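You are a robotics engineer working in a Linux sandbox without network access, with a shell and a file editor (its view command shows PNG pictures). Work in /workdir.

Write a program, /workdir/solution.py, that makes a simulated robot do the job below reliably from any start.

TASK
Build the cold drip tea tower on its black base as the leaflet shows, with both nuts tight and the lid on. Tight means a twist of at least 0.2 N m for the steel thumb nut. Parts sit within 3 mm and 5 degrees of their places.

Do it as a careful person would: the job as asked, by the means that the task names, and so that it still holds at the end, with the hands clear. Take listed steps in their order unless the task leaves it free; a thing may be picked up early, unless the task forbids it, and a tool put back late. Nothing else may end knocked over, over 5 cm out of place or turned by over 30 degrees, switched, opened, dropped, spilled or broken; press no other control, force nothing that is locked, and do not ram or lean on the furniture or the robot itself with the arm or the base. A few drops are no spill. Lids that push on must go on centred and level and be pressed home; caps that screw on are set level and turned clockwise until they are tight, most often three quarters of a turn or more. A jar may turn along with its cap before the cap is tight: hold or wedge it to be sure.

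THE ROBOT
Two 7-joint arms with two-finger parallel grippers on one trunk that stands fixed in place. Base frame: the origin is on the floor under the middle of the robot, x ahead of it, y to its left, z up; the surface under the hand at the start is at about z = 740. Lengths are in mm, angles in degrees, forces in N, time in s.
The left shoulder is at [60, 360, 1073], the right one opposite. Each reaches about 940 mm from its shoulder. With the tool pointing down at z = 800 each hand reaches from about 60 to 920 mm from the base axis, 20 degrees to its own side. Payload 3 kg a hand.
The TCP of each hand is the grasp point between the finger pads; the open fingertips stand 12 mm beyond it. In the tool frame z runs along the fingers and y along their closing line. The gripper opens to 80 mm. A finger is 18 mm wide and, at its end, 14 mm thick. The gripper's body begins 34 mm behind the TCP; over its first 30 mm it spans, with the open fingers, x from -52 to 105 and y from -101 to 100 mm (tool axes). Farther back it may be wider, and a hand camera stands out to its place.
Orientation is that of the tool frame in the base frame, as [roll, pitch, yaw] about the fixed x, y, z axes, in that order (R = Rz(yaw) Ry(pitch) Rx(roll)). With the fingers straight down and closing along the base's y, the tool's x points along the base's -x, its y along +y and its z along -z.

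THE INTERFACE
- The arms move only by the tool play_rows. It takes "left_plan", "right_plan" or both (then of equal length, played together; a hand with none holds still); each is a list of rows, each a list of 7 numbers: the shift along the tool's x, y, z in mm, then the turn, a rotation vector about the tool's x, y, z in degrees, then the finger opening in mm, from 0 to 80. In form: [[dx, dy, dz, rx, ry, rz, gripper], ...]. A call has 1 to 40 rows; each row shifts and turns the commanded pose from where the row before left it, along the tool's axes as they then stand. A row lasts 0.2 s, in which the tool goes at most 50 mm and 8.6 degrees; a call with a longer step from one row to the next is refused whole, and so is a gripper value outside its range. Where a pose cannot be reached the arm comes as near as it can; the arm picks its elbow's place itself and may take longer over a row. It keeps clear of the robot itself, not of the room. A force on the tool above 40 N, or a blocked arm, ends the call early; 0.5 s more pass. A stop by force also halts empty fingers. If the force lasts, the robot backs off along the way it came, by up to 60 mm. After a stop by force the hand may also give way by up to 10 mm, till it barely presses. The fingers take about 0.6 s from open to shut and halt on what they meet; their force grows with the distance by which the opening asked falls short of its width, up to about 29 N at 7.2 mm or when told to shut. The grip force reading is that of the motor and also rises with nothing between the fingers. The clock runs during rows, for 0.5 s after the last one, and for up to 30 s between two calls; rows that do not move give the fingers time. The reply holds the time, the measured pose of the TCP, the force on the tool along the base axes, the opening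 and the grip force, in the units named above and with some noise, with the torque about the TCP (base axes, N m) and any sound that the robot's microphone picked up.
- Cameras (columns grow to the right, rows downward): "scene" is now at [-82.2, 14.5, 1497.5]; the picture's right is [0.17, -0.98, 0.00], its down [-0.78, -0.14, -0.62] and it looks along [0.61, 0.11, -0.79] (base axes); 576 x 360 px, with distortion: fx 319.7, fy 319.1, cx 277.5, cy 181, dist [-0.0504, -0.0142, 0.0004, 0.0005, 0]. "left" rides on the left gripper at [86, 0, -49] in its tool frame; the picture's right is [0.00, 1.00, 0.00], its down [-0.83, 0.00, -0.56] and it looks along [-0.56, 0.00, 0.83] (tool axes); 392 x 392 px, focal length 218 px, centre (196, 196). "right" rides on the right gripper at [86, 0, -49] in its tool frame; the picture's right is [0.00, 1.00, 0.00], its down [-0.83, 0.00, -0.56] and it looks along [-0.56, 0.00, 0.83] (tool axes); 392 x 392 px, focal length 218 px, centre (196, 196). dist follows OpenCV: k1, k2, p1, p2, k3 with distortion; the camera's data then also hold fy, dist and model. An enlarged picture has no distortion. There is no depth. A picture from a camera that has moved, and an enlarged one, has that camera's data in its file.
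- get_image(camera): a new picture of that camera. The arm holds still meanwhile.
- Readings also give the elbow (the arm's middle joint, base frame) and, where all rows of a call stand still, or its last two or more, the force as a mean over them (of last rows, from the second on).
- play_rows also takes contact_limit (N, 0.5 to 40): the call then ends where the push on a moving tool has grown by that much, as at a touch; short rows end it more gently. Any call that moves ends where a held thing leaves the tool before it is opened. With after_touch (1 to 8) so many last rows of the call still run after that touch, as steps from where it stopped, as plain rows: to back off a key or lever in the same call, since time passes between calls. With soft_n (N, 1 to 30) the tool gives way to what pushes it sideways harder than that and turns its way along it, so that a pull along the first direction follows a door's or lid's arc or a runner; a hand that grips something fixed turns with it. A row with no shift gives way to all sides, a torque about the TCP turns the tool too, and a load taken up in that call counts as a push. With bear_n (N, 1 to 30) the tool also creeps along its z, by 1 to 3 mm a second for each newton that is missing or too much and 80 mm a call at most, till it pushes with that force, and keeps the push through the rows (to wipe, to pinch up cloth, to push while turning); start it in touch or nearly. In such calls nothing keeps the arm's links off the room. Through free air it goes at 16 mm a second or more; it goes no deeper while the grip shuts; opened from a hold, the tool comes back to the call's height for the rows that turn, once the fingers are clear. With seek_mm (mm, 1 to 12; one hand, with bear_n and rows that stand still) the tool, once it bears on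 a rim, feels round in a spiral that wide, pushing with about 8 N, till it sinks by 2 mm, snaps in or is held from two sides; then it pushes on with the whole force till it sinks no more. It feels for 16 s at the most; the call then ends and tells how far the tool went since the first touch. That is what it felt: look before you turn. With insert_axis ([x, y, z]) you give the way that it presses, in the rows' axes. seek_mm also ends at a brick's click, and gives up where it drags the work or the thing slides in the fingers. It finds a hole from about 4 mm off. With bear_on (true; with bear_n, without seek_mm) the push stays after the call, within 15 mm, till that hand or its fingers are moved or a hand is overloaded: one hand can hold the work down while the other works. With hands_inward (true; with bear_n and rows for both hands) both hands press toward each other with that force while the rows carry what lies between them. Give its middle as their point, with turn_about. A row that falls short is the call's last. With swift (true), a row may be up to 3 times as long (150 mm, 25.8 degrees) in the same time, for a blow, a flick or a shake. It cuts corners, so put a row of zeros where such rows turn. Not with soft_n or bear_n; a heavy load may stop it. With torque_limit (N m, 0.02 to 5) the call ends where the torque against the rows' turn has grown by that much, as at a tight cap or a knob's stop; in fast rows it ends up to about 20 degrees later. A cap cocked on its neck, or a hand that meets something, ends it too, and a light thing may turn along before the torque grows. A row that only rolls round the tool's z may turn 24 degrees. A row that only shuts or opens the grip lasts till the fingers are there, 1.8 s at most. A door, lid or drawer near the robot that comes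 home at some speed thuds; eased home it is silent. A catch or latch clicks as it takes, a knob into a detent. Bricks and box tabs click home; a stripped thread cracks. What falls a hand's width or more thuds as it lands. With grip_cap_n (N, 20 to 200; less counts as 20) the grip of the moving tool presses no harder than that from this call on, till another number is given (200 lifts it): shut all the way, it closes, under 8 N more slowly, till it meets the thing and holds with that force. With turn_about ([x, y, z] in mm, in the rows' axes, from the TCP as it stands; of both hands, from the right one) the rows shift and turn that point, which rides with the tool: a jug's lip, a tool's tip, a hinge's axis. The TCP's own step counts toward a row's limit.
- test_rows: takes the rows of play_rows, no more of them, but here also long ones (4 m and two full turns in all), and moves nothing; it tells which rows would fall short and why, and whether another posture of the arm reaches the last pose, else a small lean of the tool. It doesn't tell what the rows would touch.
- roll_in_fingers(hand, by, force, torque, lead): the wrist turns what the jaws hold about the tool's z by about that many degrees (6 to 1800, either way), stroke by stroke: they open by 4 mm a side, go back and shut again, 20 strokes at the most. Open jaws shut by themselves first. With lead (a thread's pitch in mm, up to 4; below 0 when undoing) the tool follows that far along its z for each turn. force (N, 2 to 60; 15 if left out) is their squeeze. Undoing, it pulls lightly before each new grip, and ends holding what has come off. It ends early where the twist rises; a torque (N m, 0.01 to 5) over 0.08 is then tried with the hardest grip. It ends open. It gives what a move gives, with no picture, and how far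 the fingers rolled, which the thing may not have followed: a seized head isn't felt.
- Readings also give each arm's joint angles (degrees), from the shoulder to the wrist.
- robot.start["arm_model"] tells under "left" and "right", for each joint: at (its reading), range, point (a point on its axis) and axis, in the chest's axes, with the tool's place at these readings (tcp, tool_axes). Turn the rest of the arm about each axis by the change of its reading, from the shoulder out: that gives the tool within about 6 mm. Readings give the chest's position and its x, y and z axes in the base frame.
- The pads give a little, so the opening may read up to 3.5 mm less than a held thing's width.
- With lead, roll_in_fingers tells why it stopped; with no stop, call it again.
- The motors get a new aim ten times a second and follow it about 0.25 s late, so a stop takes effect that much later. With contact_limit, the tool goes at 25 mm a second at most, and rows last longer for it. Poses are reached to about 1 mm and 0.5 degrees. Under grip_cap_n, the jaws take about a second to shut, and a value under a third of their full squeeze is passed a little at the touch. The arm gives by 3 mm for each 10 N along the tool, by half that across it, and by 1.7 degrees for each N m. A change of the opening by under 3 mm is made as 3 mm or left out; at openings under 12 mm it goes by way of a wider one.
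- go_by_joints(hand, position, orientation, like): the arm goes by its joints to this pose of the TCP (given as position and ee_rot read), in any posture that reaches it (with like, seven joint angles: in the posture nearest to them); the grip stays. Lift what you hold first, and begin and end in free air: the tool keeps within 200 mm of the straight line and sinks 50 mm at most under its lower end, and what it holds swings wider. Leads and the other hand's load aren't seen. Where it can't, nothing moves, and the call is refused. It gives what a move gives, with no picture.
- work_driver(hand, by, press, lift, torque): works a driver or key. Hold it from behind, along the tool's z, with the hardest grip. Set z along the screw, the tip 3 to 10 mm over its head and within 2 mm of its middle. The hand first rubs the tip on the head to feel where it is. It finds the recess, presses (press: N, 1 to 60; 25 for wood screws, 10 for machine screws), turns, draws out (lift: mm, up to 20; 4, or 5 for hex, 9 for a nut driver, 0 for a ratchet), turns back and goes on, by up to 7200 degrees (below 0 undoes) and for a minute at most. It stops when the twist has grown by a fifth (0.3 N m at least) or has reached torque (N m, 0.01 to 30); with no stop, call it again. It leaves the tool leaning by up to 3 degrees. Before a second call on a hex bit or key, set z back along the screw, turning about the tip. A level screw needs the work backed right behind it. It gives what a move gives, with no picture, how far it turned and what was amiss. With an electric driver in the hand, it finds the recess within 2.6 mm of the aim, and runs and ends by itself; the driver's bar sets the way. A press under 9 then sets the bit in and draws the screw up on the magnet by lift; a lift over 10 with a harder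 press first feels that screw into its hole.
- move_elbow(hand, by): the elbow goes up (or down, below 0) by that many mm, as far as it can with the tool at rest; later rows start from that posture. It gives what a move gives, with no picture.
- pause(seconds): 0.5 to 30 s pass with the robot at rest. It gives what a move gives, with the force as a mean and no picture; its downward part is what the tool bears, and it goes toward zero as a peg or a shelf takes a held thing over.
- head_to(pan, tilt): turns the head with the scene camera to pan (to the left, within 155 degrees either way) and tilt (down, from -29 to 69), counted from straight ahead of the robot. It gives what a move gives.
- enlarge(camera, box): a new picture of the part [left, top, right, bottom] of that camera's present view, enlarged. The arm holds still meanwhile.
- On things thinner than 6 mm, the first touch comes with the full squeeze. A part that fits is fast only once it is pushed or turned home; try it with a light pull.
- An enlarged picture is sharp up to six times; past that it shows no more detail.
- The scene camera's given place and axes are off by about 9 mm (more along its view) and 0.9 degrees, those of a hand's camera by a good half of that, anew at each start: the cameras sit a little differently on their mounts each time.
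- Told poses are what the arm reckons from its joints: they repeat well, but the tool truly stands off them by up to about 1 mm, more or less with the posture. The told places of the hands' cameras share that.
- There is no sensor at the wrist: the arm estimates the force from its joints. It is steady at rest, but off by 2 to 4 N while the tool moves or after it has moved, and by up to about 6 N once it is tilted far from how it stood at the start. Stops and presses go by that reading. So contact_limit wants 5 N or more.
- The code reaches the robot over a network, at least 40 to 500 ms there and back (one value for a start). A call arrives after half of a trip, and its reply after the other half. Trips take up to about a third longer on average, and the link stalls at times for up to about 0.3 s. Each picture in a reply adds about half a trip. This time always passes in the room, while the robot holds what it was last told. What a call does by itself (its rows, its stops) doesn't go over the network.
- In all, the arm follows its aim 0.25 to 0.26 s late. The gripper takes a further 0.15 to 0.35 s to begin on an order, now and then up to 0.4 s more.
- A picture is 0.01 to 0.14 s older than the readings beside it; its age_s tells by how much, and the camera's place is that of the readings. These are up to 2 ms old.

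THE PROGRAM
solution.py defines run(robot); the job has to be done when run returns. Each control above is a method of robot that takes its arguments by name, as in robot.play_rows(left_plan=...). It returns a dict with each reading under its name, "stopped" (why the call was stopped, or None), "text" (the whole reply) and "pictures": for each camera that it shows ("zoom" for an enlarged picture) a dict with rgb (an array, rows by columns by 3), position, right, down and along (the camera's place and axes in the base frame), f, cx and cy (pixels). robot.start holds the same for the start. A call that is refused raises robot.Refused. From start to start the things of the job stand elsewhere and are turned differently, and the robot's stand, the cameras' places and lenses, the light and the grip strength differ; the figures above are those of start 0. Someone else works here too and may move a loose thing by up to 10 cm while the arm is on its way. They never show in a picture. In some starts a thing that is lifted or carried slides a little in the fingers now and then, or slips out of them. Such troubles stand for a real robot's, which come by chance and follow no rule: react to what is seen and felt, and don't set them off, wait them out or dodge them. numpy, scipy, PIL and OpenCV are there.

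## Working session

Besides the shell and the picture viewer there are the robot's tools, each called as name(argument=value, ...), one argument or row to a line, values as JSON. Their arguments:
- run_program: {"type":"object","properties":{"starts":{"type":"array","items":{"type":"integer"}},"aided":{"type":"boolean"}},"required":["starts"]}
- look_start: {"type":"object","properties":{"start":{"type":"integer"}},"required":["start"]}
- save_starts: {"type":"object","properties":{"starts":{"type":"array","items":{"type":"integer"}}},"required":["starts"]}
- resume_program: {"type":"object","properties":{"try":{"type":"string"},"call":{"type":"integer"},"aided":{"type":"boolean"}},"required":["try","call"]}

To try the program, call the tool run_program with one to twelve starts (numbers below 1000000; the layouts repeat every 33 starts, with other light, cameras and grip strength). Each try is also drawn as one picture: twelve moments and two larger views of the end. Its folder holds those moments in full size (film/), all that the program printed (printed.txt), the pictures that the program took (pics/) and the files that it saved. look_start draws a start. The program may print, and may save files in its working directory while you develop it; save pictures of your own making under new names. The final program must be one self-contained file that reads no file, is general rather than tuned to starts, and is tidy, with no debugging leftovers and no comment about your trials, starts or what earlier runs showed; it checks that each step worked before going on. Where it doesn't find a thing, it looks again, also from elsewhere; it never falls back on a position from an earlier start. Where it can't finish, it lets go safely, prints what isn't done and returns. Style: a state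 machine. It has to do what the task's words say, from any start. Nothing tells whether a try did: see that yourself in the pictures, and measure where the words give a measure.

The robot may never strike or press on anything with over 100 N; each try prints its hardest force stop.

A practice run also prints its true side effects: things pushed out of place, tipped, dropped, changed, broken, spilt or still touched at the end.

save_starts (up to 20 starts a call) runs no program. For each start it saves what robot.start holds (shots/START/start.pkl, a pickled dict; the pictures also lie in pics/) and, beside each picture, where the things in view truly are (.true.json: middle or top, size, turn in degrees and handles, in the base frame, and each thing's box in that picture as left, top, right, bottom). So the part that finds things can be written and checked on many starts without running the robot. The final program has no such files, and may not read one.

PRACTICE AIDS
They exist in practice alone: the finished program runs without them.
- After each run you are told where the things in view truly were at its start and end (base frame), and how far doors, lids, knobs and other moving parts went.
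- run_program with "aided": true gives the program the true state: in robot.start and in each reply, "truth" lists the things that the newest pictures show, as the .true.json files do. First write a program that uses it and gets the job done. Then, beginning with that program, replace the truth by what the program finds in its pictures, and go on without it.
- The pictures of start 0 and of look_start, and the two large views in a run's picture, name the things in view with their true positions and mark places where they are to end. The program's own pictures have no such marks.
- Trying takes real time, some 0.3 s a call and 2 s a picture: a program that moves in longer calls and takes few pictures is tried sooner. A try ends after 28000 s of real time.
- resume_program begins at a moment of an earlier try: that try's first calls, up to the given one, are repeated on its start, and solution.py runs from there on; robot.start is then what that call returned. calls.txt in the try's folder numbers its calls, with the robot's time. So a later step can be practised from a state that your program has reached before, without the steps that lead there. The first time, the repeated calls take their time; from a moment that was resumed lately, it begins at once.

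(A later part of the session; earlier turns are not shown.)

```bash
cd /workdir && ls -la . src src_v1 dev && wc -l src/* && cat build.py
```

```text
.:
total 172
drwxr-xr-x 10 agent agent  4096 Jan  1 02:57 .
drwxr-xr-x 22 root  root   4096 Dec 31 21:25 ..
-rw-r--r--  1 agent agent   934 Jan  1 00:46 build.py
drwxr-xr-x  2 agent agent  4096 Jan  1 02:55 dev
drwxr-xr-x  2 agent agent  4096 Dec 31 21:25 pics
drwxr-xr-x 26 agent agent  4096 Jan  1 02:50 runs
drwxr-xr-x 35 agent agent  4096 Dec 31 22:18 shots
-rw-r--r--  1 agent agent 89813 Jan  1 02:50 solution.py
drwxr-xr-x  2 agent agent  4096 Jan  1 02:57 src
drwxr-xr-x  2 agent agent  4096 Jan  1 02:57 src_v1
drwxr-xr-x  3 agent agent  4096 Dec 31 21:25 start0
-rw-r--r--  1 agent agent 33091 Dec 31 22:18 truth_all.txt
drwxr-xr-x  2 agent agent  4096 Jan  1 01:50 v

dev:
total 132
drwxr-xr-x  2 agent agent 4096 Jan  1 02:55 .
drwxr-xr-x 10 agent agent 4096 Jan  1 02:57 ..
-rw-r--r--  1 agent agent 6437 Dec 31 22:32 ba.py
-rw-r--r--  1 agent agent 2060 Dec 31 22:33 ba2.py
-rw-r--r--  1 agent agent 2093 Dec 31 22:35 ba3.py
-rw-r--r--  1 agent agent 2595 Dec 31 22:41 col.py
-rw-r--r--  1 agent agent 1776 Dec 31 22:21 e1.py
-rw-r--r--  1 agent agent  826 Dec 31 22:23 e2.py
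-rw-r--r--  1 agent agent 1428 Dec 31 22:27 e3.py
-rw-r--r--  1 agent agent 2468 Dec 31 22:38 e4.py
-rw-r--r--  1 agent agent 1567 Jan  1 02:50 e5.py
-rw-r--r--  1 agent agent 3001 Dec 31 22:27 h.py
-rw-r--r--  1 agent agent 8550 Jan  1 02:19 hooks.py
-rwxr-xr-x  1 agent agent  284 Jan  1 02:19 lg.sh
-rw-r--r--  1 agent agent 3080 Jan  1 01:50 lib.py
-rw-r--r--  1 agent agent  553 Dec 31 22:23 mont.py
-rw-r--r--  1 agent agent 1092 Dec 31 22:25 rect.py
-rw-r--r--  1 agent agent  835 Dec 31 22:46 t1.py
-rw-r--r--  1 agent agent 2269 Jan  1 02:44 t10.py
-rw-r--r--  1 agent agent  638 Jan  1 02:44 t11.py
-rw-r--r--  1 agent agent  639 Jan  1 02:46 t12.py
-rw-r--r--  1 agent agent  288 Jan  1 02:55 t13.py
-rw-r--r--  1 agent agent  928 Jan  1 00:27 t2.py
-rw-r--r--  1 agent agent 1130 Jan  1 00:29 t3.py
-rw-r--r--  1 agent agent 2136 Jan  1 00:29 t4.py
-rw-r--r--  1 agent agent 1328 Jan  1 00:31 t5.py
-rw-r--r--  1 agent agent 1014 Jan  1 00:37 t6.py
-rw-r--r--  1 agent agent 1378 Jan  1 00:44 t7.py
-rw-r--r--  1 agent agent 1024 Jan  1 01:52 t8.py
-rw-r--r--  1 agent agent 3178 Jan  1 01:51 t9.py

src:
total 100
drwxr-xr-x  2 agent agent  4096 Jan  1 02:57 .
drwxr-xr-x 10 agent agent  4096 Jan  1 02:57 ..
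-rw-r--r--  1 agent agent  3136 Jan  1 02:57 a_geometry.py
-rw-r--r--  1 agent agent 13829 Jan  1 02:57 b_shapes.py
-rw-r--r--  1 agent agent 20487 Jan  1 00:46 c_vision.py
-rw-r--r--  1 agent agent 14240 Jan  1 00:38 d_arm.py
-rw-r--r--  1 agent agent 13949 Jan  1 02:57 e_scene.py
-rw-r--r--  1 agent agent 15526 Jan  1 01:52 f_task.py

src_v1:
total 100
drwxr-xr-x  2 agent agent  4096 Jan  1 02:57 .
drwxr-xr-x 10 agent agent  4096 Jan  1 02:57 ..
-rw-r--r--  1 agent agent  3002 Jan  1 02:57 a_geometry.py
-rw-r--r--  1 agent agent 12438 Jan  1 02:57 b_shapes.py
-rw-r--r--  1 agent agent 20487 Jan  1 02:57 c_vision.py
-rw-r--r--  1 agent agent 14240 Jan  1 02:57 d_arm.py
-rw-r--r--  1 agent agent 13960 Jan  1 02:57 e_scene.py
-rw-r--r--  1 agent agent 15526 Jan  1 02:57 f_task.py
  115 src/a_geometry.py
  298 src/b_shapes.py
  394 src/c_vision.py
  251 src/d_arm.py
  270 src/e_scene.py
  346 src/f_task.py
 1674 total
"""python3 build.py [final] [quiet] [stop=state:part] [resume=runs/NNN_startS/sXXXX_state.pkl] [exp=file]"""
import sys,glob,pickle,re
opt=dict((a.split('=',1)+[1])[:2] for a in sys.argv[1:])
src='\n\n'.join(open(f).read().strip('\n')+'\n' for f in sorted(glob.glob('/workdir/src/*.py')))
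if 'final' not in opt:
    res=None
    if 'resume' in opt:
        d=pickle.load(open(opt['resume'],'rb')); n=int(re.search(r'start(\d+)',opt['resume']).group(1))
        s=pickle.load(open(f'/workdir/shots/{n%33}/start.pkl','rb')); s.pop('pictures'); d['start']=s; res=pickle.dumps(d)
    src+=f"\nVERBOSE={'quiet' not in opt}\nSTOP_AT={tuple(opt['stop'].replace('+',' ').split(':')) if 'stop' in opt else None}\nRESUME={res!r}\n"
    src+=open('/workdir/dev/hooks.py').read()
    if 'exp' in opt: src+=open(opt['exp']).read()
open('/workdir/solution.py','w').write(src); compile(src,'solution.py','exec'); print(len(src.split('\n')),'lines')
```

```bash
cd /workdir && cat src/a_*.py src/b_*.py
```

```text
"""Builds the cold drip tea tower in the order of its leaflet.

The job is a state machine (class Builder).  Parts are found by colour, measured by fitting
their outlines to the hand cameras' pictures, and moved along paths that are checked against a
model of both the arm and the things on the table.  Lengths are in mm, angles in degrees.
"""
import enum
import functools
import itertools
from collections import Counter, namedtuple

import cv2
import numpy as np
from scipy.spatial.transform import Rotation

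TABLE = 740.0
UP = np.array([0.0, 0.0, 1.0])


class Trouble(Exception):
    """A step did not work as it should."""


# ---------------------------------------------------------------------------------------------
# Poses: 4 x 4 matrices
# ---------------------------------------------------------------------------------------------

def rotation(vector):
    return Rotation.from_rotvec(vector, degrees=True).as_matrix()


def rotation_vector(matrix):
    return Rotation.from_matrix(matrix).as_rotvec(degrees=True)


def pose_of(position, axes):
    pose = np.zeros(np.shape(position)[:-1] + (4, 4))
    pose[..., :3, :3], pose[..., :3, 3], pose[..., 3, 3] = axes, position, 1
    return pose


def frame(position=(0, 0, 0), yaw=0.0, pitch=0.0, roll=0.0):
    return pose_of(position, Rotation.from_euler("xyz", [roll, pitch, yaw], degrees=True).as_matrix())


def inverse(pose):
    return pose_of(-pose[:3, :3].T @ pose[:3, 3], pose[:3, :3].T)


def apply(pose, points):
    return np.asarray(points) @ pose[:3, :3].T + pose[:3, 3]


def shifted(pose, offset):
    return pose_of(pose[..., :3, 3] + offset, pose[..., :3, :3])


def motion(six):
    """The pose made of a shift (the first three numbers) and a rotation vector."""
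    return pose_of(six[:3], rotation(six[3:]))


def length(vectors):
    return np.linalg.norm(vectors, axis=-1)


def unit(vectors):
    return vectors / np.maximum(length(vectors), 1e-9)[..., None]


def bearing(vector):
    return float(np.degrees(np.arctan2(vector[1], vector[0])))


def wrapped(angle, period=360.0):
    return (angle + period / 2) % period - period / 2


def lean(pose):
    """The angle between a pose's z axis and the vertical."""
    return float(np.degrees(np.arccos(np.clip(pose[2, 2], -1, 1))))


def apart(first, second):
    """The distance and the angle between two poses."""
    between = inverse(first) @ second
    return float(length(between[:3, 3])), float(length(rotation_vector(between[:3, :3])))


def fallen(pose):
    return lean(pose) > 10


def turned_by(pose, yaw):
    """The pose turned about the vertical through its origin."""
    return pose_of(pose[:3, 3], rotation(yaw * UP) @ pose[:3, :3])


def span(reach, step):
    count = int(reach / step)
    return np.arange(-count, count + 1) * step


def grid(*axes):
    return np.stack(np.meshgrid(*axes, indexing="ij"), -1).reshape(-1, len(axes)).astype(float)


POINTING_DOWN = frame(pitch=180)


def tool_pose(position, yaw, tilt=0.0):
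    """Fingers down, with the camera looking towards yaw; tilt leans the fingers that way."""
    return frame(position, yaw, -tilt) @ POINTING_DOWN


# ---------------------------------------------------------------------------------------------
# Shapes: what the things look like and how much room they take
# ---------------------------------------------------------------------------------------------

def circle(x, radius, z, spacing):
    """Points and tangents of a level circle around (x, 0, z)."""
    count = max(12, int(2 * np.pi * radius / spacing))
    angle = (np.arange(count) + 0.5) * 2 * np.pi / count
    radial = np.stack([np.cos(angle), np.sin(angle), 0 * angle], 1)
    return radial * radius + [x, 0, z], np.cross(UP, radial)


def segment(start, end, spacing):
    start, end = np.array(start, float), np.array(end, float)
    count = max(2, int(length(end - start) / spacing))
    share = (np.arange(count)[:, None] + 0.5) / count
    return start + share * (end - start), np.tile(unit(end - start), (count, 1))


def disc(outer, z, inner=0.0, x=0.0):
    points = grid(span(outer, 1.5), span(outer, 1.5), [z])
    radius = length(points[:, :2])
    return points[(radius >= inner) & (radius <= outer)] + [x, 0, 0]


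def oblong(half_x, half_y, z, rim=None, hole=0.0):
    points = grid(span(half_x, 2.0), span(half_y, 2.0), [z])
    keep = length(points[:, :2]) >= hole
    if rim:
        keep &= (abs(points[:, 0]) > half_x - rim) | (abs(points[:, 1]) > half_y - rim)
    return points[keep]


class Shape:
    """Upright cylinders and boxes, the edges that they show, and patches of colour."""

    def __init__(self, symmetry=None, spacing=2.0, colour=None, leans=(0,), steady=0):
        self.symmetry = symmetry    # the turn about z that leaves it alike; None if it is round
        self.spacing = spacing      # of the points along its edges
        self.colour = colour        # what gives it away however it lies
        self.leans = leans          # those in which it can rest on the table
        self.steady = steady        # tipped by this much, it falls back safely
        self.edges, self.walls, self.cylinders, self.boxes, self.patches = [], [], [], [], []

    def rim(self, radius, z, x=0.0):
        self.edges.append(circle(x, radius, z, self.spacing))
        return self

    def polygon(self, corners):
        for start, end in zip(corners, np.roll(corners, 1, axis=0)):
            self.edges.append(segment(start, end, self.spacing))
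        return self

    def turned(self, profile, x=0.0, rounded=0.0):
        """Adds a body of revolution, as (radius, z) from the foot up; a rounded foot shows higher."""
        for radius, z in profile:
            self.rim(radius, max(z, rounded), x)
        for (r0, z0), (r1, z1) in zip(profile, profile[1:]):
            if z1 > z0:
                self.walls.append((x, r0, z0, r1, z1))
                steps = int(abs(r1 - r0) / 2.5) + 1
                radii, levels = np.linspace(r0, r1, steps + 1), np.linspace(z0, z1, steps + 1)
                self.cylinders += [(x, min(radii[i:i + 2]), levels[i], levels[i + 1]) for i in range(steps)]
        return self

    def cylinder(self, radius, low, high):
        self.cylinders.append((0.0, radius, low, high))
        return self

    def box(self, low, high, edges=False):
        self.boxes.append((np.minimum(low, high).astype(float), np.maximum(low, high).astype(float)))
        if edges:
            for z in (low[2], high[2]):
                self.polygon([(low[0], low[1], z), (high[0], low[1], z), (high[0], high[1], z),
                              (low[0], high[1], z)])
        return self

    def patch(self, colour, points, weight):
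        """Says that these points have a colour or, with a weight below 0, that they lack it."""
        self.patches.append((colour, points, weight))
        return self

    def resting(self, angle):
        """Its pose when it leans by the angle, with its middle over the origin and its underside at 0."""
        pose = frame(pitch=angle)
        lowest = min((z * pose[2, 2] - radius * abs(pose[2, 0]) for _, radius, *ends in self.cylinders
                      for z in ends), default=0.0)
        return shifted(pose, [-pose[0, 2] * self.middle[2], 0, -lowest])

    def hides(self, eye, points, margin=-0.1):
        """Which of the points lie behind the shape as seen from the eye."""
        ray = eye - points
        ray[abs(ray) < 1e-6] = 1e-6
        hidden = np.zeros(len(points), bool)
        for low, high in self.boxes:
            a, b = (low - margin - points) / ray, (high + margin - points) / ray
            hidden |= np.maximum(np.minimum(a, b).max(1), 0) < np.minimum(np.maximum(a, b).min(1), 1)
        for x, radius, low, high in self.cylinders:
            a, b = (low - margin - points[:, 2]) / ray[:, 2], (high + margin - points[:, 2]) / ray[:, 2]
            first, last = np.maximum(np.minimum(a, b), 0), np.minimum(np.maximum(a, b), 1)
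            offset = points[:, :2] - [x, 0]
            nearest = np.clip(-(offset * ray[:, :2]).sum(1) / (ray[:, :2] ** 2).sum(1), first, last)
            hidden |= (first < last) & (length(offset + nearest[:, None] * ray[:, :2]) < radius + margin)
        return hidden

    def outline(self, eye):
        """Points and tangents of the edges and flanks that the eye sees."""
        curves = list(self.edges)
        for x, r0, z0, r1, z1 in self.walls:
            offset = eye[:2] - [x, 0]
            cosine = (r0 + (r1 - r0) * (eye[2] - z0) / (z1 - z0)) / max(length(offset), 1e-6)
            if abs(cosine) < 1 and z1 - z0 > 3:
                for angle in np.radians(bearing(offset)) + np.array([1, -1]) * np.arccos(cosine):
                    c, s = np.cos(angle), np.sin(angle)
                    curves.append(segment((x + r0 * c, r0 * s, z0), (x + r1 * c, r1 * s, z1), self.spacing))
        points, tangents = (np.vstack(part) for part in zip(*curves))
        seen = ~self.hides(eye, points)
        return points[seen], tangents[seen]

    def distance(self, points):
        """How far the points are from the shape; below 0 inside it."""
        best = np.full(points.shape[:-1], np.inf)
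        for low, high in self.boxes:
            gap = np.maximum(low - points, points - high)
            best = np.minimum(best, length(np.maximum(gap, 0)) + np.minimum(gap.max(-1), 0))
        for x, radius, low, high in self.cylinders:
            side = np.hypot(points[..., 0] - x, points[..., 1]) - radius
            end = np.maximum(low - points[..., 2], points[..., 2] - high)
            best = np.minimum(best, np.hypot(np.maximum(side, 0), np.maximum(end, 0))
                              + np.minimum(np.maximum(side, end), 0))
        return best

    def hulls(self):
        """The corner points of each solid."""
        return ([grid(*zip(low, high)) for low, high in self.boxes]
                + [np.vstack([circle(x, radius, z, 12.0)[0] for z in (low, high)])
                   for x, radius, low, high in self.cylinders])

    def corners(self):
        return np.vstack(self.hulls)

    def middle(self):
        return UP * self.corners[:, 2].max() / 2

    def cloud(self):
        """Small spheres (x, y, z, radius) that stand for the shape as an obstacle."""
        spheres = []
        for low, high in self.boxes:
            axes = [np.linspace(a, b, int((b - a) / 22) + 2) for a, b in zip(low, high)]
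            spheres.append(grid(axes[0], axes[1], [high[2]], [0]))
        for x, radius, low, high in self.cylinders:
            if radius < 10:
                spheres.append(grid([x], [0], np.arange(high - radius / 2, low - radius, -radius), [radius]))
            else:
                for z in np.arange(high, low, -20):
                    rim = circle(x, radius, z, 10.0)[0]
                    spheres.append(np.column_stack([rim, np.zeros(len(rim))]))
        return np.vstack(spheres)


POST_X = 64.0
PLATE_TOP, RING_TOP, LOWER_SHOULDER, UPPER_SHOULDER, POST_TOP = 24.0, 31.5, 104.0, 196.0, 224.0
SHELF_THICKNESS = 14.0
SPIGOT, GREEN_FLOOR, GREEN_HEIGHT, BLUE_HEIGHT = 22.0, 27.0, 76.3, 92.4
LID_PLUG = 8.0


def base_shape(plate_edges):
    shape = Shape(180, 2.5).box((-90, -60, 0), (90, 60, PLATE_TOP), plate_edges)
    shape.rim(34, RING_TOP).rim(29, RING_TOP)
    for x in (-POST_X, POST_X):
        shape.turned([(9, PLATE_TOP), (9, LOWER_SHOULDER), (7, LOWER_SHOULDER), (7, UPPER_SHOULDER),
                      (4, UPPER_SHOULDER), (4, POST_TOP - 1.5), (3, POST_TOP)], x)
    around = oblong(112, 82, 12, rim=10)
    return (shape.patch("black", oblong(84, 54, PLATE_TOP, hole=38), 0.6)
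            .patch("brass", disc(33, RING_TOP, 30), 0.4).patch("black", around, -0.5))


def shelf_shape(colour, middle_hole, post_hole):
    top = SHELF_THICKNESS
    shape = Shape(180, 2.5, colour).box((-82, -29, 0), (82, 29, top), edges=True).rim(middle_hole, top)
    shape.rim(post_hole, top, -POST_X).rim(post_hole, top, POST_X)
    return (shape.patch(colour, oblong(79, 26, top, hole=middle_hole + 3), 1.0)
            .patch(colour, disc(middle_hole - 6, top), -0.25)
            .patch(colour, oblong(98, 45, top, rim=8), -0.7))


def glass_shape(colour, radius, spigot_radius, shoulder, height):
    on_spigot = np.degrees(np.arctan2(SPIGOT, radius - spigot_radius))
    shape = Shape(colour=colour, leans=(0, on_spigot, 90, 180), steady=6)
    shape.turned([(spigot_radius, 0), (spigot_radius, shoulder), (radius, shoulder), (radius, height)],
                 rounded=0.8)
    return (shape.rim(radius - 3, height).patch(colour, disc(radius - 1, shoulder), 0.5)
            .patch(colour, disc(radius - 1, height), 0.5)
            .patch(colour, disc(radius + 26, 50, radius + 16), -0.4))


def flask_shape():
    shape = Shape(colour="amber", leans=(0, 90, 180), steady=12)
    shape.turned([(27.9, 0), (27.9, 46), (18, 60.4), (18, 66)], rounded=1.0).rim(15, 66)
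    return (shape.patch("amber", disc(26, 2), 0.4).patch("amber", disc(26, 44), 0.4)
            .patch("amber", disc(17, 66), 0.2).patch("amber", disc(54, 30, 44), -0.5))


def sieve_shape():
    shape = Shape(spacing=1.5, colour="edge", leans=(0, 106), steady=20)
    shape.turned([(21.9, 0), (22, 4), (3, 4), (3, 39.4), (7, 39.4), (7, 55.5), (5, 57.6)])
    return (shape.patch("steel", disc(21, 4), 0.8).patch("steel", disc(5, 58), 0.2)
            .patch("table", disc(36, 4, 27), 0.5))


def nut_shape():
    shape = Shape(30, 1.0, "edge", leans=(0, 90, 180), steady=16)
    shape.turned([(8, 0), (8, 4)]).cylinder(12.5, 4, 16).rim(4.3, 0).rim(4.3, 16)
    angle = np.radians(np.arange(15, 360, 30))
    for z in (4, 16):
        shape.polygon(np.stack([13 * np.cos(angle), 13 * np.sin(angle), 0 * angle + z], 1))
    return (shape.patch("steel", disc(12, 16, 6), 0.7).patch("hole", disc(3, 16), 0.4)
            .patch("table", disc(28, 10, 20), 0.4))


def lid_shape():
    shape = Shape(spacing=1.5, colour="walnut", leans=(0, 137), steady=56)
    shape.turned([(25, 0), (25, LID_PLUG), (29.4, LID_PLUG), (29.4, 12)])
    shape.turned([(9, 14.4), (9, 29.5), (7, 32.5)]).cylinder(15, 12, 13.5)
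    return (shape.patch("walnut", disc(27, 12), 1.0).patch("walnut", disc(46, 12, 36), -1.0)
            .patch("table", disc(46, 12, 36), 0.3))


def leaflet_shape():
    """A board that leans back from its front edge, and the stand behind it."""
    def front(z):
        return -96 + z * 150 / 265

    def across(z, xs):
        return grid(xs, front(z) + span(6, 3.0), [z])

    shape = Shape(360, 12.0).polygon([(-210, -96, 0), (210, -96, 0), (210, 54, 265), (-210, 54, 265)])
    for z in np.arange(1, 13) * 265 / 12:
        shape.box((-210, front(z), z - 22), (210, front(z) + (60 if z < 200 else 3), z))
    for z in (20, 95, 170, 245):
        shape.patch("paper", across(z, span(204, 3.0)), 0.25).patch("table", across(z, span(204, 3.0)), -0.25)
        shape.patch("paper", across(z, np.r_[-240:-222:3, 222:240:3]), -0.1)
    return (shape.patch("table", across(0, span(204, 3.0)) - [0, 20, 0], 0.3)
            .patch("paper", across(295, span(204, 3.0)), -0.3))


ROUGH_BASE = base_shape(plate_edges=True)
SHAPES = {
    "base": base_shape(plate_edges=False),
    "leaflet": leaflet_shape(),
    "flask": flask_shape(),
    "dark shelf": shelf_shape("walnut", 19, 8),
    "green glass": glass_shape("green", 25.95, 17.9, 22.9, GREEN_HEIGHT),
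    "sieve": sieve_shape(),
    "pale shelf": shelf_shape("pale", 16, 4.75),
    "first nut": nut_shape(),
    "second nut": nut_shape(),
    "blue glass": glass_shape("blue", 28.9, 15, 23.5, BLUE_HEIGHT),
    "lid": lid_shape(),
}

HOUSING = Shape().box((-20, -103, -112), (20, 103, -34))
PALM = (Shape().box((-20, -103, -112), (20, 103, -34)).cylinder(32, -112, -90).cylinder(45, -170, -112)
        .box((-52, -17, -110), (-28, 17, -46))      # the box opposite the camera
        .box((73, -14, -88), (110, 14, -50))        # the camera
        .box((25, -6, -100), (80, 6, -74))          # its bracket
        .box((-28, -92, -160), (28, 92, -112)))     # the handle on the wrist, on either side


@functools.lru_cache(maxsize=None)
def finger_shape(opening):
    shape = Shape()
    for side in (-1, 1):
        for half_x, inner, outer, back, front in ((9, 0, 14.5, -6, 12), (10, 6, 21, -15, -6),
                                                  (10.5, 11, 27, -34, -15)):
            shape.box((-half_x, side * (opening / 2 + inner), back),
                      (half_x, side * (opening / 2 + outer), front))
    return shape


Body = namedtuple("Body", "shape pose")


def corners_of(*bodies):
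    return np.vstack([apply(body.pose, body.shape.corners) for body in bodies])


def cloud_of(bodies):
    clouds = [np.column_stack([apply(body.pose, body.shape.cloud[:, :3]), body.shape.cloud[:, 3]])
              for body in bodies]
    return np.vstack(clouds + [np.zeros((0, 4))])
```

```bash
cd /workdir && cat src/c_*.py
```

```text
# ---------------------------------------------------------------------------------------------
# Pictures
# ---------------------------------------------------------------------------------------------

# A colour is a stretch in (log red/green, log blue/green) counted from the table's own colour,
# with a tolerance, and a range of log brightness counted from the table's.
COLOURS = {
    "table": ((0.0, 0.0), (0.01, -0.01), 0.035, (-0.9, 0.4)),
    "amber": ((0.56, -0.45), (0.80, -1.30), 0.12, (-1.6, 0.4)),
    "green": ((-0.28, -0.33), (-0.45, -0.50), 0.12, (-1.4, 0.3)),
    "blue": ((-0.12, 0.25), (-0.34, 0.42), 0.09, (-1.2, 0.4)),
    "walnut": ((0.20, 0.01), (0.50, -0.28), 0.08, (-1.3, 0.1)),
    "pale": ((0.14, -0.17), (0.23, -0.38), 0.055, (-0.35, 0.8)),
    "brass": ((0.08, -0.15), (0.35, -1.10), 0.11, (-1.3, 1.0)),
    "steel": ((0.075, 0.04), (0.0, 0.18), 0.035, (-0.5, 1.2)),
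    "paper": ((0.075, 0.03), (0.11, 0.02), 0.04, (-0.5, 0.8)),
    "black": ((0.05, 0.10), (0.12, 0.03), 0.06, (-2.5, -0.45)),
}
TABLE_TINT = (0.01, -0.19)

Marks = namedtuple("Marks", "points planes noise")


def sample(image, pixels):
    """The image at pixel coordinates (whose whole numbers are pixel corners); 0 outside it."""
    flat = (pixels.reshape(-1, 2) - 0.5).astype(np.float32)
    padded = np.zeros((len(flat) // 256 + 1, 256, 2), np.float32)
    padded.reshape(-1, 2)[:len(flat)] = flat
    values = cv2.remap(image, padded, None, cv2.INTER_LINEAR, borderMode=cv2.BORDER_CONSTANT)
    return values.reshape(-1, *image.shape[2:])[:len(flat)].reshape(*pixels.shape[:-1], *image.shape[2:])


class Camera:
    """A camera's calibration: how its true pose and colours differ from the told ones."""

    def __init__(self):
        self.mount = np.eye(4)      # the true pose in the frame of the told one
        self.offsets = []           # of the told pose from the one that the tool's readings give
        self.tints = [TABLE_TINT]

    def nominal_pose(self, told):
        if not self.offsets:
            return told
        offset = np.median(self.offsets, axis=0)
        return pose_of(told[:3, 3] - offset[:3], rotation(-offset[3:]) @ told[:3, :3])


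class View:
    """One picture, with its geometry, its colours and its edges."""

    def __init__(self, picture, camera):
        self.rgb, self.camera = picture["rgb"], camera
        axes = np.array([picture["right"], picture["down"], picture["along"]], float).T
        self.told = pose_of(picture["position"], Rotation.from_matrix(axes).as_matrix())
        self.focal = np.array([picture["f"], picture.get("fy", picture["f"])])
        self.centre = np.array([picture["cx"], picture["cy"]])
        self.radial = picture.get("dist", (0, 0))[:2]
        self.size = np.array(self.rgb.shape[1::-1])
        self.riders = []            # bodies that ride with the camera, in its nominal frame
        self.cache = {}
        self.place()

    def place(self):
        self.nominal = self.camera.nominal_pose(self.told)
        self.pose = self.nominal @ self.camera.mount
        self.eye = self.pose[:3, 3]

    def blockers(self, bodies):
        return [Body(body.shape, self.nominal @ body.pose) for body in self.riders] + list(bodies)

    def project(self, points):
        local = (points - self.eye) @ self.pose[:3, :3]
        flat = local[..., :2] / np.maximum(local[..., 2:], 1.0)
        if any(self.radial):
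            square = np.minimum((flat ** 2).sum(-1, keepdims=True), 2.0)
            flat = flat * (1 + self.radial[0] * square + self.radial[1] * square ** 2)
        return np.clip(self.centre + self.focal * flat, -2e4, 2e4)

    def contains(self, pixels, border=0.0):
        return ((pixels > border) & (pixels < self.size - border)).all(-1)

    def grain(self, points):
        """The width of a pixel at these points."""
        return (points - self.eye) @ self.pose[:3, 2] / self.focal[0]

    def tones(self):
        """Tint and brightness of each pixel, counted from those of the table."""
        logs = np.log(cv2.GaussianBlur(self.rgb.astype(np.float32), (0, 0), 0.8) + 4)
        tones = np.dstack([logs[..., 0] - logs[..., 1], logs[..., 2] - logs[..., 1], logs.mean(2)])
        pixels = tones[::3, ::3].reshape(-1, 3)
        pixels = pixels[pixels[:, 2] > 4.2]
        known = self.camera.tints[1:]
        tint = np.median(known or self.camera.tints, axis=0)
        if len(known) < 3:
            near = pixels[length(pixels[:, :2] - tint) < 0.11]
            greenest = near[near[:, 0] <= np.percentile(near[:, 0], 30)] if len(near) > 50 else near
            tint = np.median(greenest[:, :2], axis=0) if len(greenest) else tint
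        for _ in range(4):
            table = pixels[length(pixels[:, :2] - tint) < 0.03]
            if len(table) < 0.08 * self.size.prod() / 9:
                return tones - np.float32([*np.median(known or self.camera.tints, axis=0), 4.8])
            tint = table[:, :2].mean(0)
        self.camera.tints.append(tint)
        return tones - np.float32([*tint, np.median(table[:, 2])])

    def colour(self, name):
        """For each pixel, from 0 to 1, how well it has that colour."""
        if name not in self.cache:
            light = self.tones[..., 2]
            if name == "hole":
                self.cache[name] = np.clip((cv2.dilate(light, np.ones((9, 9))) - light - 0.3) / 0.6, 0, 1)
            else:
                start, end, tolerance, (darkest, brightest) = COLOURS[name]
                tint, along = self.tones[..., :2] - start, np.subtract(end, start)
                share = np.clip(tint @ along / (along @ along), 0, 1)
                miss = length(tint - share[..., None] * along) / tolerance
                miss += np.maximum(0, np.maximum(darkest - light, light - brightest)) / 0.15
                self.cache[name] = np.exp(-miss ** 3 / 2).astype(np.float32)
        return self.cache[name]

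    def slopes(self, blur):
        """The three channels' gradients along the picture's x and y."""
        smooth = cv2.GaussianBlur(self.rgb.astype(np.float32), (0, 0), blur)
        return [cv2.Sobel(smooth, cv2.CV_32F, dx, 1 - dx, scale=blur / 8) for dx in (1, 0)]

    def directions(self, blur):
        """For each pixel, the edge's direction as a doubled angle, weighted from 0 to 1."""
        gx, gy = self.slopes(max(0.7, blur / 2))
        xx, yy, xy = (gx * gx).sum(2), (gy * gy).sum(2), (gx * gy).sum(2)
        doubled = np.dstack([xx - yy, 2 * xy]) / (xx + yy + 9.0)[..., None]
        return cv2.GaussianBlur(doubled, (0, 0), max(0.5, blur / 2))

    def outline(self, body, others):
        """The body's edge points that this picture should show, with their normals in it."""
        points, tangents = body.shape.outline(apply(inverse(body.pose), self.eye))
        points, tangents = apply(body.pose, points), tangents @ body.pose[:3, :3].T
        pixels = self.project(points)
        seen = self.contains(pixels, 3)
        for other in self.blockers(others):
            back = inverse(other.pose)
            seen[seen] = ~other.shape.hides(apply(back, self.eye), apply(back, points[seen]), 0.0)
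        along = unit(self.project(points[seen] + 0.01 * tangents[seen]) - pixels[seen])
        return points[seen], np.stack([-along[:, 1], along[:, 0]], 1)

    def marks(self, body, others, reach):
        """The picture's edges within reach of the body's outline, and how many were looked for.

        Each mark is a point of the body and the plane through the eye, in the camera's axes,
        in which the picture shows it.
        """
        points, normals = self.outline(body, others)
        if len(points) < 5:
            return Marks(np.zeros((0, 3)), np.zeros((0, 3)), np.zeros(0)), 0
        if "slopes" not in self.cache:
            self.cache["slopes"] = self.slopes(0.9)
        grain, pixels = self.grain(points), self.project(points)
        width = np.maximum(reach / grain, 1.5)[:, None]
        steps = np.linspace(-1.3, 1.3, 2 * int(min(width.max() * 2, 40)) + 5)
        probes = pixels[:, None] + (width * steps)[..., None] * normals[:, None]
        gx, gy = (sample(image, probes) for image in self.cache["slopes"])
        nx, ny = normals[:, None, :1], normals[:, None, 1:]
        across, along = length(gx * nx + gy * ny), length(gy * nx - gx * ny)
        peak = (across[:, 1:-1] >= across[:, 2:]) & (across[:, 1:-1] > across[:, :-2])
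        peak &= (across > 1.5 * along + 1.2)[:, 1:-1]
        merit = peak * np.sqrt(across[:, 1:-1]) * np.exp(-0.5 * steps[1:-1] ** 2)
        rows, best = np.arange(len(points)), merit.argmax(1) + 1
        a, b, c = (across[rows, best + shift] for shift in (-1, 0, 1))
        fine = np.clip(0.5 * (a - c) / np.minimum(a - 2 * b + c, -1e-6), -1, 1)
        found = pixels + normals * width * (steps[best] + fine * (steps[1] - steps[0]))[:, None]
        rays = (found - self.centre) / self.focal
        planes = unit(np.column_stack([normals, -(normals * rays).sum(1)]))
        good = (merit.max(1) > 0) & self.contains(found, 2)
        noise = np.hypot(0.3 * grain, 0.08) * np.sqrt(1 + 16 / np.maximum(b, 1) ** 2)
        return Marks(apply(inverse(body.pose), points[good]), planes[good], noise[good]), len(points)

    def free_mask(self, others):
        """1 where none of the other bodies covers the picture."""
        mask = np.ones(self.rgb.shape[:2], np.float32)
        for body in self.blockers(others):
            for hull in body.shape.hulls:
                corners = apply(body.pose, hull)
                corners = corners[self.grain(corners) > 0.02]
                if len(corners) > 2:
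                    cv2.fillConvexPoly(mask, cv2.convexHull(self.project(corners).astype(np.int32)), 0.0)
        return cv2.erode(mask, np.ones((3, 3)))


# ---------------------------------------------------------------------------------------------
# Measuring a thing by its outline
# ---------------------------------------------------------------------------------------------

Fit = namedtuple("Fit", "pose quality")
Sighting = namedtuple("Sighting", "view marks weight")


def misses(marks, view, pose):
    """How far each mark's point lies off its plane, and how that changes as the body moves."""
    planes = marks.planes @ view.pose[:3, :3].T
    miss = ((apply(pose, marks.points) - view.eye) * planes).sum(1)
    local = planes @ pose[:3, :3]
    return miss, np.hstack([local, np.radians(np.cross(marks.points, local))])


def trust(marks, miss, reach):
    """The marks' weights: stray ones count little, and neighbours share their errors."""
    scale = np.maximum(reach / 3, 1.5 * marks.noise)
    return 1 / (marks.noise ** 2 * (1 + (miss / scale) ** 2) ** 2 * 4)


def refine(views, body, others, slack, reaches=(2.0, 1.2, 0.7), prior=None):
    """Fits a body's pose to the pictures.

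    slack is a 6 x 6 matrix whose columns are the motions, in the body's own axes, by which it
    is likely to be off the prior pose.  The quality is the share of its outline that was seen.
    """
    prior = body.pose if prior is None else prior
    pose = body.pose
    for reach in reaches:
        found = [view.marks(Body(body.shape, pose), others, reach) for view in views]
        for _ in range(4):
            away = inverse(prior) @ pose
            state = np.linalg.pinv(slack) @ np.r_[away[:3, 3], rotation_vector(away[:3, :3])]
            normal, pull = np.eye(6), -state
            for view, (marks, _) in zip(views, found):
                miss, change = misses(marks, view, pose)
                change, weight = change @ slack, trust(marks, miss, reach)
                normal += change.T @ (change * weight[:, None])
                pull -= change.T @ (miss * weight)
            pose = pose @ motion(slack @ np.linalg.solve(normal, pull))
    hits = sum((abs(misses(marks, view, pose)[0]) < 0.25 + 2 * marks.noise).sum()
               for view, (marks, _) in zip(views, found))
    return Fit(pose, hits / max(30, sum(count for _, count in found)))


def search(views, shape, poses, offsets, others, step):
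    """The best match of the outline among all these poses moved by all these offsets."""
    fields = []
    for view in views:
        grain = view.grain(poses[0][:3, 3])
        fields.append(view.directions(min(12.0, 0.7 * step / max(grain, 0.01))))
    best = Fit(poses[0], -1.0)
    for pose in poses:
        total, count = np.zeros(len(offsets)), 0
        for view, field in zip(views, fields):
            points, normals = view.outline(Body(shape, pose), others)
            stride = len(points) // 160 + 1
            points, (nx, ny) = points[::stride], normals[::stride].T
            if len(points):
                seen = sample(field, view.project(points + offsets[:, None]))
                total += seen[..., 0] @ (nx * nx - ny * ny) + seen[..., 1] @ (2 * nx * ny)
                count += len(points)
        if total.max() / max(count, 20) > best.quality:
            best = Fit(shifted(pose, offsets[total.argmax()]), total.max() / max(count, 20))
    return best


def resting_slack(shape, pose, side=5.0, height=0.4, turn=3.0):
    """The slack of a thing that rests on something level."""
    to_own = np.kron(np.eye(2), pose[:3, :3].T)
    free = shape.symmetry is not None or lean(pose) > 10 and lean(pose) < 170
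    return to_own @ np.diag([side, side, height, 0.03, 0.03, turn if free else 0.0])


def measure(views, body, others, reach=6.0, turn=6.0, height=0.4):
    """Looks for a resting body within reach of where it is thought to be, and measures it."""
    shape, pose = body
    if shape.symmetry == 30 and not 10 < lean(pose) < 170:
        yaws = span(15, 5.0)
    else:
        yaws = span(turn, 1.5) if shape.symmetry or 10 < lean(pose) < 170 else [0.0]
    poses = [pose_of(pose[:3, 3], rotation(UP * yaw) @ pose[:3, :3]) for yaw in yaws]
    step = max(1.0, reach / 9)
    rough = search(views, shape, poses, grid(span(reach, step), span(reach, step), [0]), others, step).pose
    return refine(views, Body(shape, rough), others, resting_slack(shape, rough, height=height),
                  (1.6 * step, 1.1 * step, 0.7))


def measure_held(view, load):
    """Measures the pose, in the tool's frame, of a body in the fingers; it may have slid."""
    shape, held = load
    offsets = grid(span(5, 1.0), [0], np.arange(-5, 19, 1.0)) @ view.tool[:3, :3].T
    poses = [view.tool @ frame(pitch=pitch) @ held for pitch in span(12, 3.0)]
    turn, offset = held[:3, :3].T, held[:3, 3]
    to_own = np.block([[turn, turn @ np.radians(np.cross(np.eye(3), offset)).T], [0 * turn, turn]])
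    fits = []
    for pose, slide in ((view.tool @ held, 0.6), (search([view], shape, poses, offsets, [], 1.0).pose, 3.0)):
        slack = to_own @ np.diag([slide, 0.5, slide, 0.4, slide, 0.6])
        fits.append(refine([view], Body(shape, pose), [], slack, (1.8, 1.1, 0.7)))
    fit = fits[1] if fits[1].quality > fits[0].quality + 0.06 else fits[0]
    return Fit(inverse(view.tool) @ fit.pose, fit.quality)


def colour_match(views, body, others=()):
    """How well the body's own colours show where it is thought to be, from 0 to 1."""
    total, weights = 0.0, 1e-6
    for view in views:
        mask = view.free_mask(others)
        for colour, points, weight in body.shape.patches:
            if weight > 0 and colour not in ("table", "hole"):
                pixels = view.project(apply(body.pose, points))
                free = sample(mask, pixels)
                total += weight * (sample(view.colour(colour), pixels) * free).mean()
                weights += weight * free.mean()
    return total / weights


def sight_base(view, guess, reach):
    """Fits the bare base to one picture of a camera whose mount is not yet known."""
    poses = [guess @ frame(yaw=yaw) for yaw in span(6, 2.0)]
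    pose = search([view], ROUGH_BASE, poses, grid(span(reach, 2.5), span(reach, 2.5), span(10, 5.0)), [], 2.5).pose
    slack = np.diag([8.0, 8.0, 8.0, 1.0, 1.0, 3.0])
    pose = refine([view], Body(ROUGH_BASE, pose), [], slack, (6.0, 4.0, 2.5)).pose
    fit = refine([view], Body(SHAPES["base"], pose), [], slack, (2.0, 1.2, 0.8))
    marks = view.marks(Body(SHAPES["base"], fit.pose), [], 0.8)[0]
    return fit, Sighting(view, marks, trust(marks, misses(marks, view, fit.pose)[0], 0.8))


def calibrate(camera, sightings, base):
    """Finds the camera's mount from its sightings of the base.

    Returns the base's pose, and the median miss in the sighting that agrees least.
    """
    spread = np.array([8.0, 8.0, 8.0, 0.8, 0.8, 0.8, 50.0, 50.0, 10.0])
    for _ in range(6):
        state = np.r_[camera.mount[:3, 3], rotation_vector(camera.mount[:3, :3]), 0, 0, 0]
        normal, pull, worst = np.diag(spread ** -2), -state / spread ** 2, 0.0
        for view, marks, weight in sightings:
            view.place()
            miss, change = misses(marks, view, base)
            local = apply(inverse(view.pose) @ base, marks.points)
            own = -np.hstack([marks.planes, np.radians(np.cross(local, marks.planes))])
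            # The arm's own error differs a little from view to view; it is solved for and dropped.
            columns = np.hstack([own, change[:, [0, 1, 5]], own * [0.25, 0.25, 0.25, 0.04, 0.04, 0.04]])
            block, side = columns.T @ (columns * weight[:, None]), -columns.T @ (miss * weight)
            gain = block[:9, 9:] @ np.linalg.inv(block[9:, 9:] + np.eye(6))
            normal += block[:9, :9] - gain @ block[9:, :9]
            pull += side[:9] - gain @ side[9:]
            worst = max(worst, float(np.median(abs(miss))))
        step = np.linalg.solve(normal, pull)
        camera.mount = camera.mount @ motion(step[:6])
        base = base @ frame((step[6], step[7], 0), step[8])
    return base, worst


# ---------------------------------------------------------------------------------------------
# Finding things by their colours
# ---------------------------------------------------------------------------------------------

class Chart:
    """The colours that some pictures show at each height over a stretch of the table."""

    def __init__(self, views, others, low=(170, -560), high=(1080, 640), cell=2.0):
        self.views, self.cell, self.low = views, cell, np.array(low, float)
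        xs, ys = np.arange(low[0], high[0], cell), np.arange(low[1], high[1], cell)
        self.cells = grid(xs, ys).reshape(len(xs), len(ys), 2)
        self.masks = [view.free_mask(others) for view in views]
        self.layers = {}

    def layer(self, colour, height):
        if (colour, height) not in self.layers:
            points = np.dstack([self.cells, np.full(self.cells.shape[:2], TABLE + height)])
            total = 0.0
            for view, mask in zip(self.views, self.masks):
                total += sample(np.dstack([view.colour(colour) * mask, mask]), view.project(points))
            self.layers[colour, height] = total[..., 0] / np.maximum(total[..., 1], 0.5)
        return self.layers[colour, height]

    def scores(self, patches):
        score = 0.0
        for colour, points, weight in patches:
            half = int(abs(points[:, :2]).max() / self.cell) + 1
            kernel = np.zeros((2 * half + 1, 2 * half + 1), np.float32)
            np.add.at(kernel, tuple(np.rint(points[:, :2] / self.cell).astype(int).T + half), 1 / len(points))
            layer = self.layer(colour, int(round(points[:, 2].mean() / 2)) * 2)
            score += weight * cv2.filter2D(layer, -1, kernel, borderType=cv2.BORDER_CONSTANT)
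        return score / sum(weight for _, _, weight in patches if weight > 0)

    def candidates(self, shape, count, allowed=None):
        """The places where the shape's colours match best, as fits."""
        yaws = np.arange(0, shape.symmetry, 6.0) if (shape.symmetry or 0) > 30 else [0.0]
        scores = np.array([self.scores([(colour, apply(frame(yaw=yaw), points), weight)
                                        for colour, points, weight in shape.patches]) for yaw in yaws])
        best = scores.max(0) if allowed is None else np.where(allowed(self.cells), scores.max(0), -1)
        found = []
        for _ in range(count):
            index = np.unravel_index(best.argmax(), best.shape)
            if best[index] > 0.15:
                yaw = yaws[scores[(slice(None), *index)].argmax()]
                found.append(Fit(frame([*self.cells[index], TABLE], yaw), float(best[index])))
                best[length(self.cells - self.cells[index]) < 26] = -1
        return found
```

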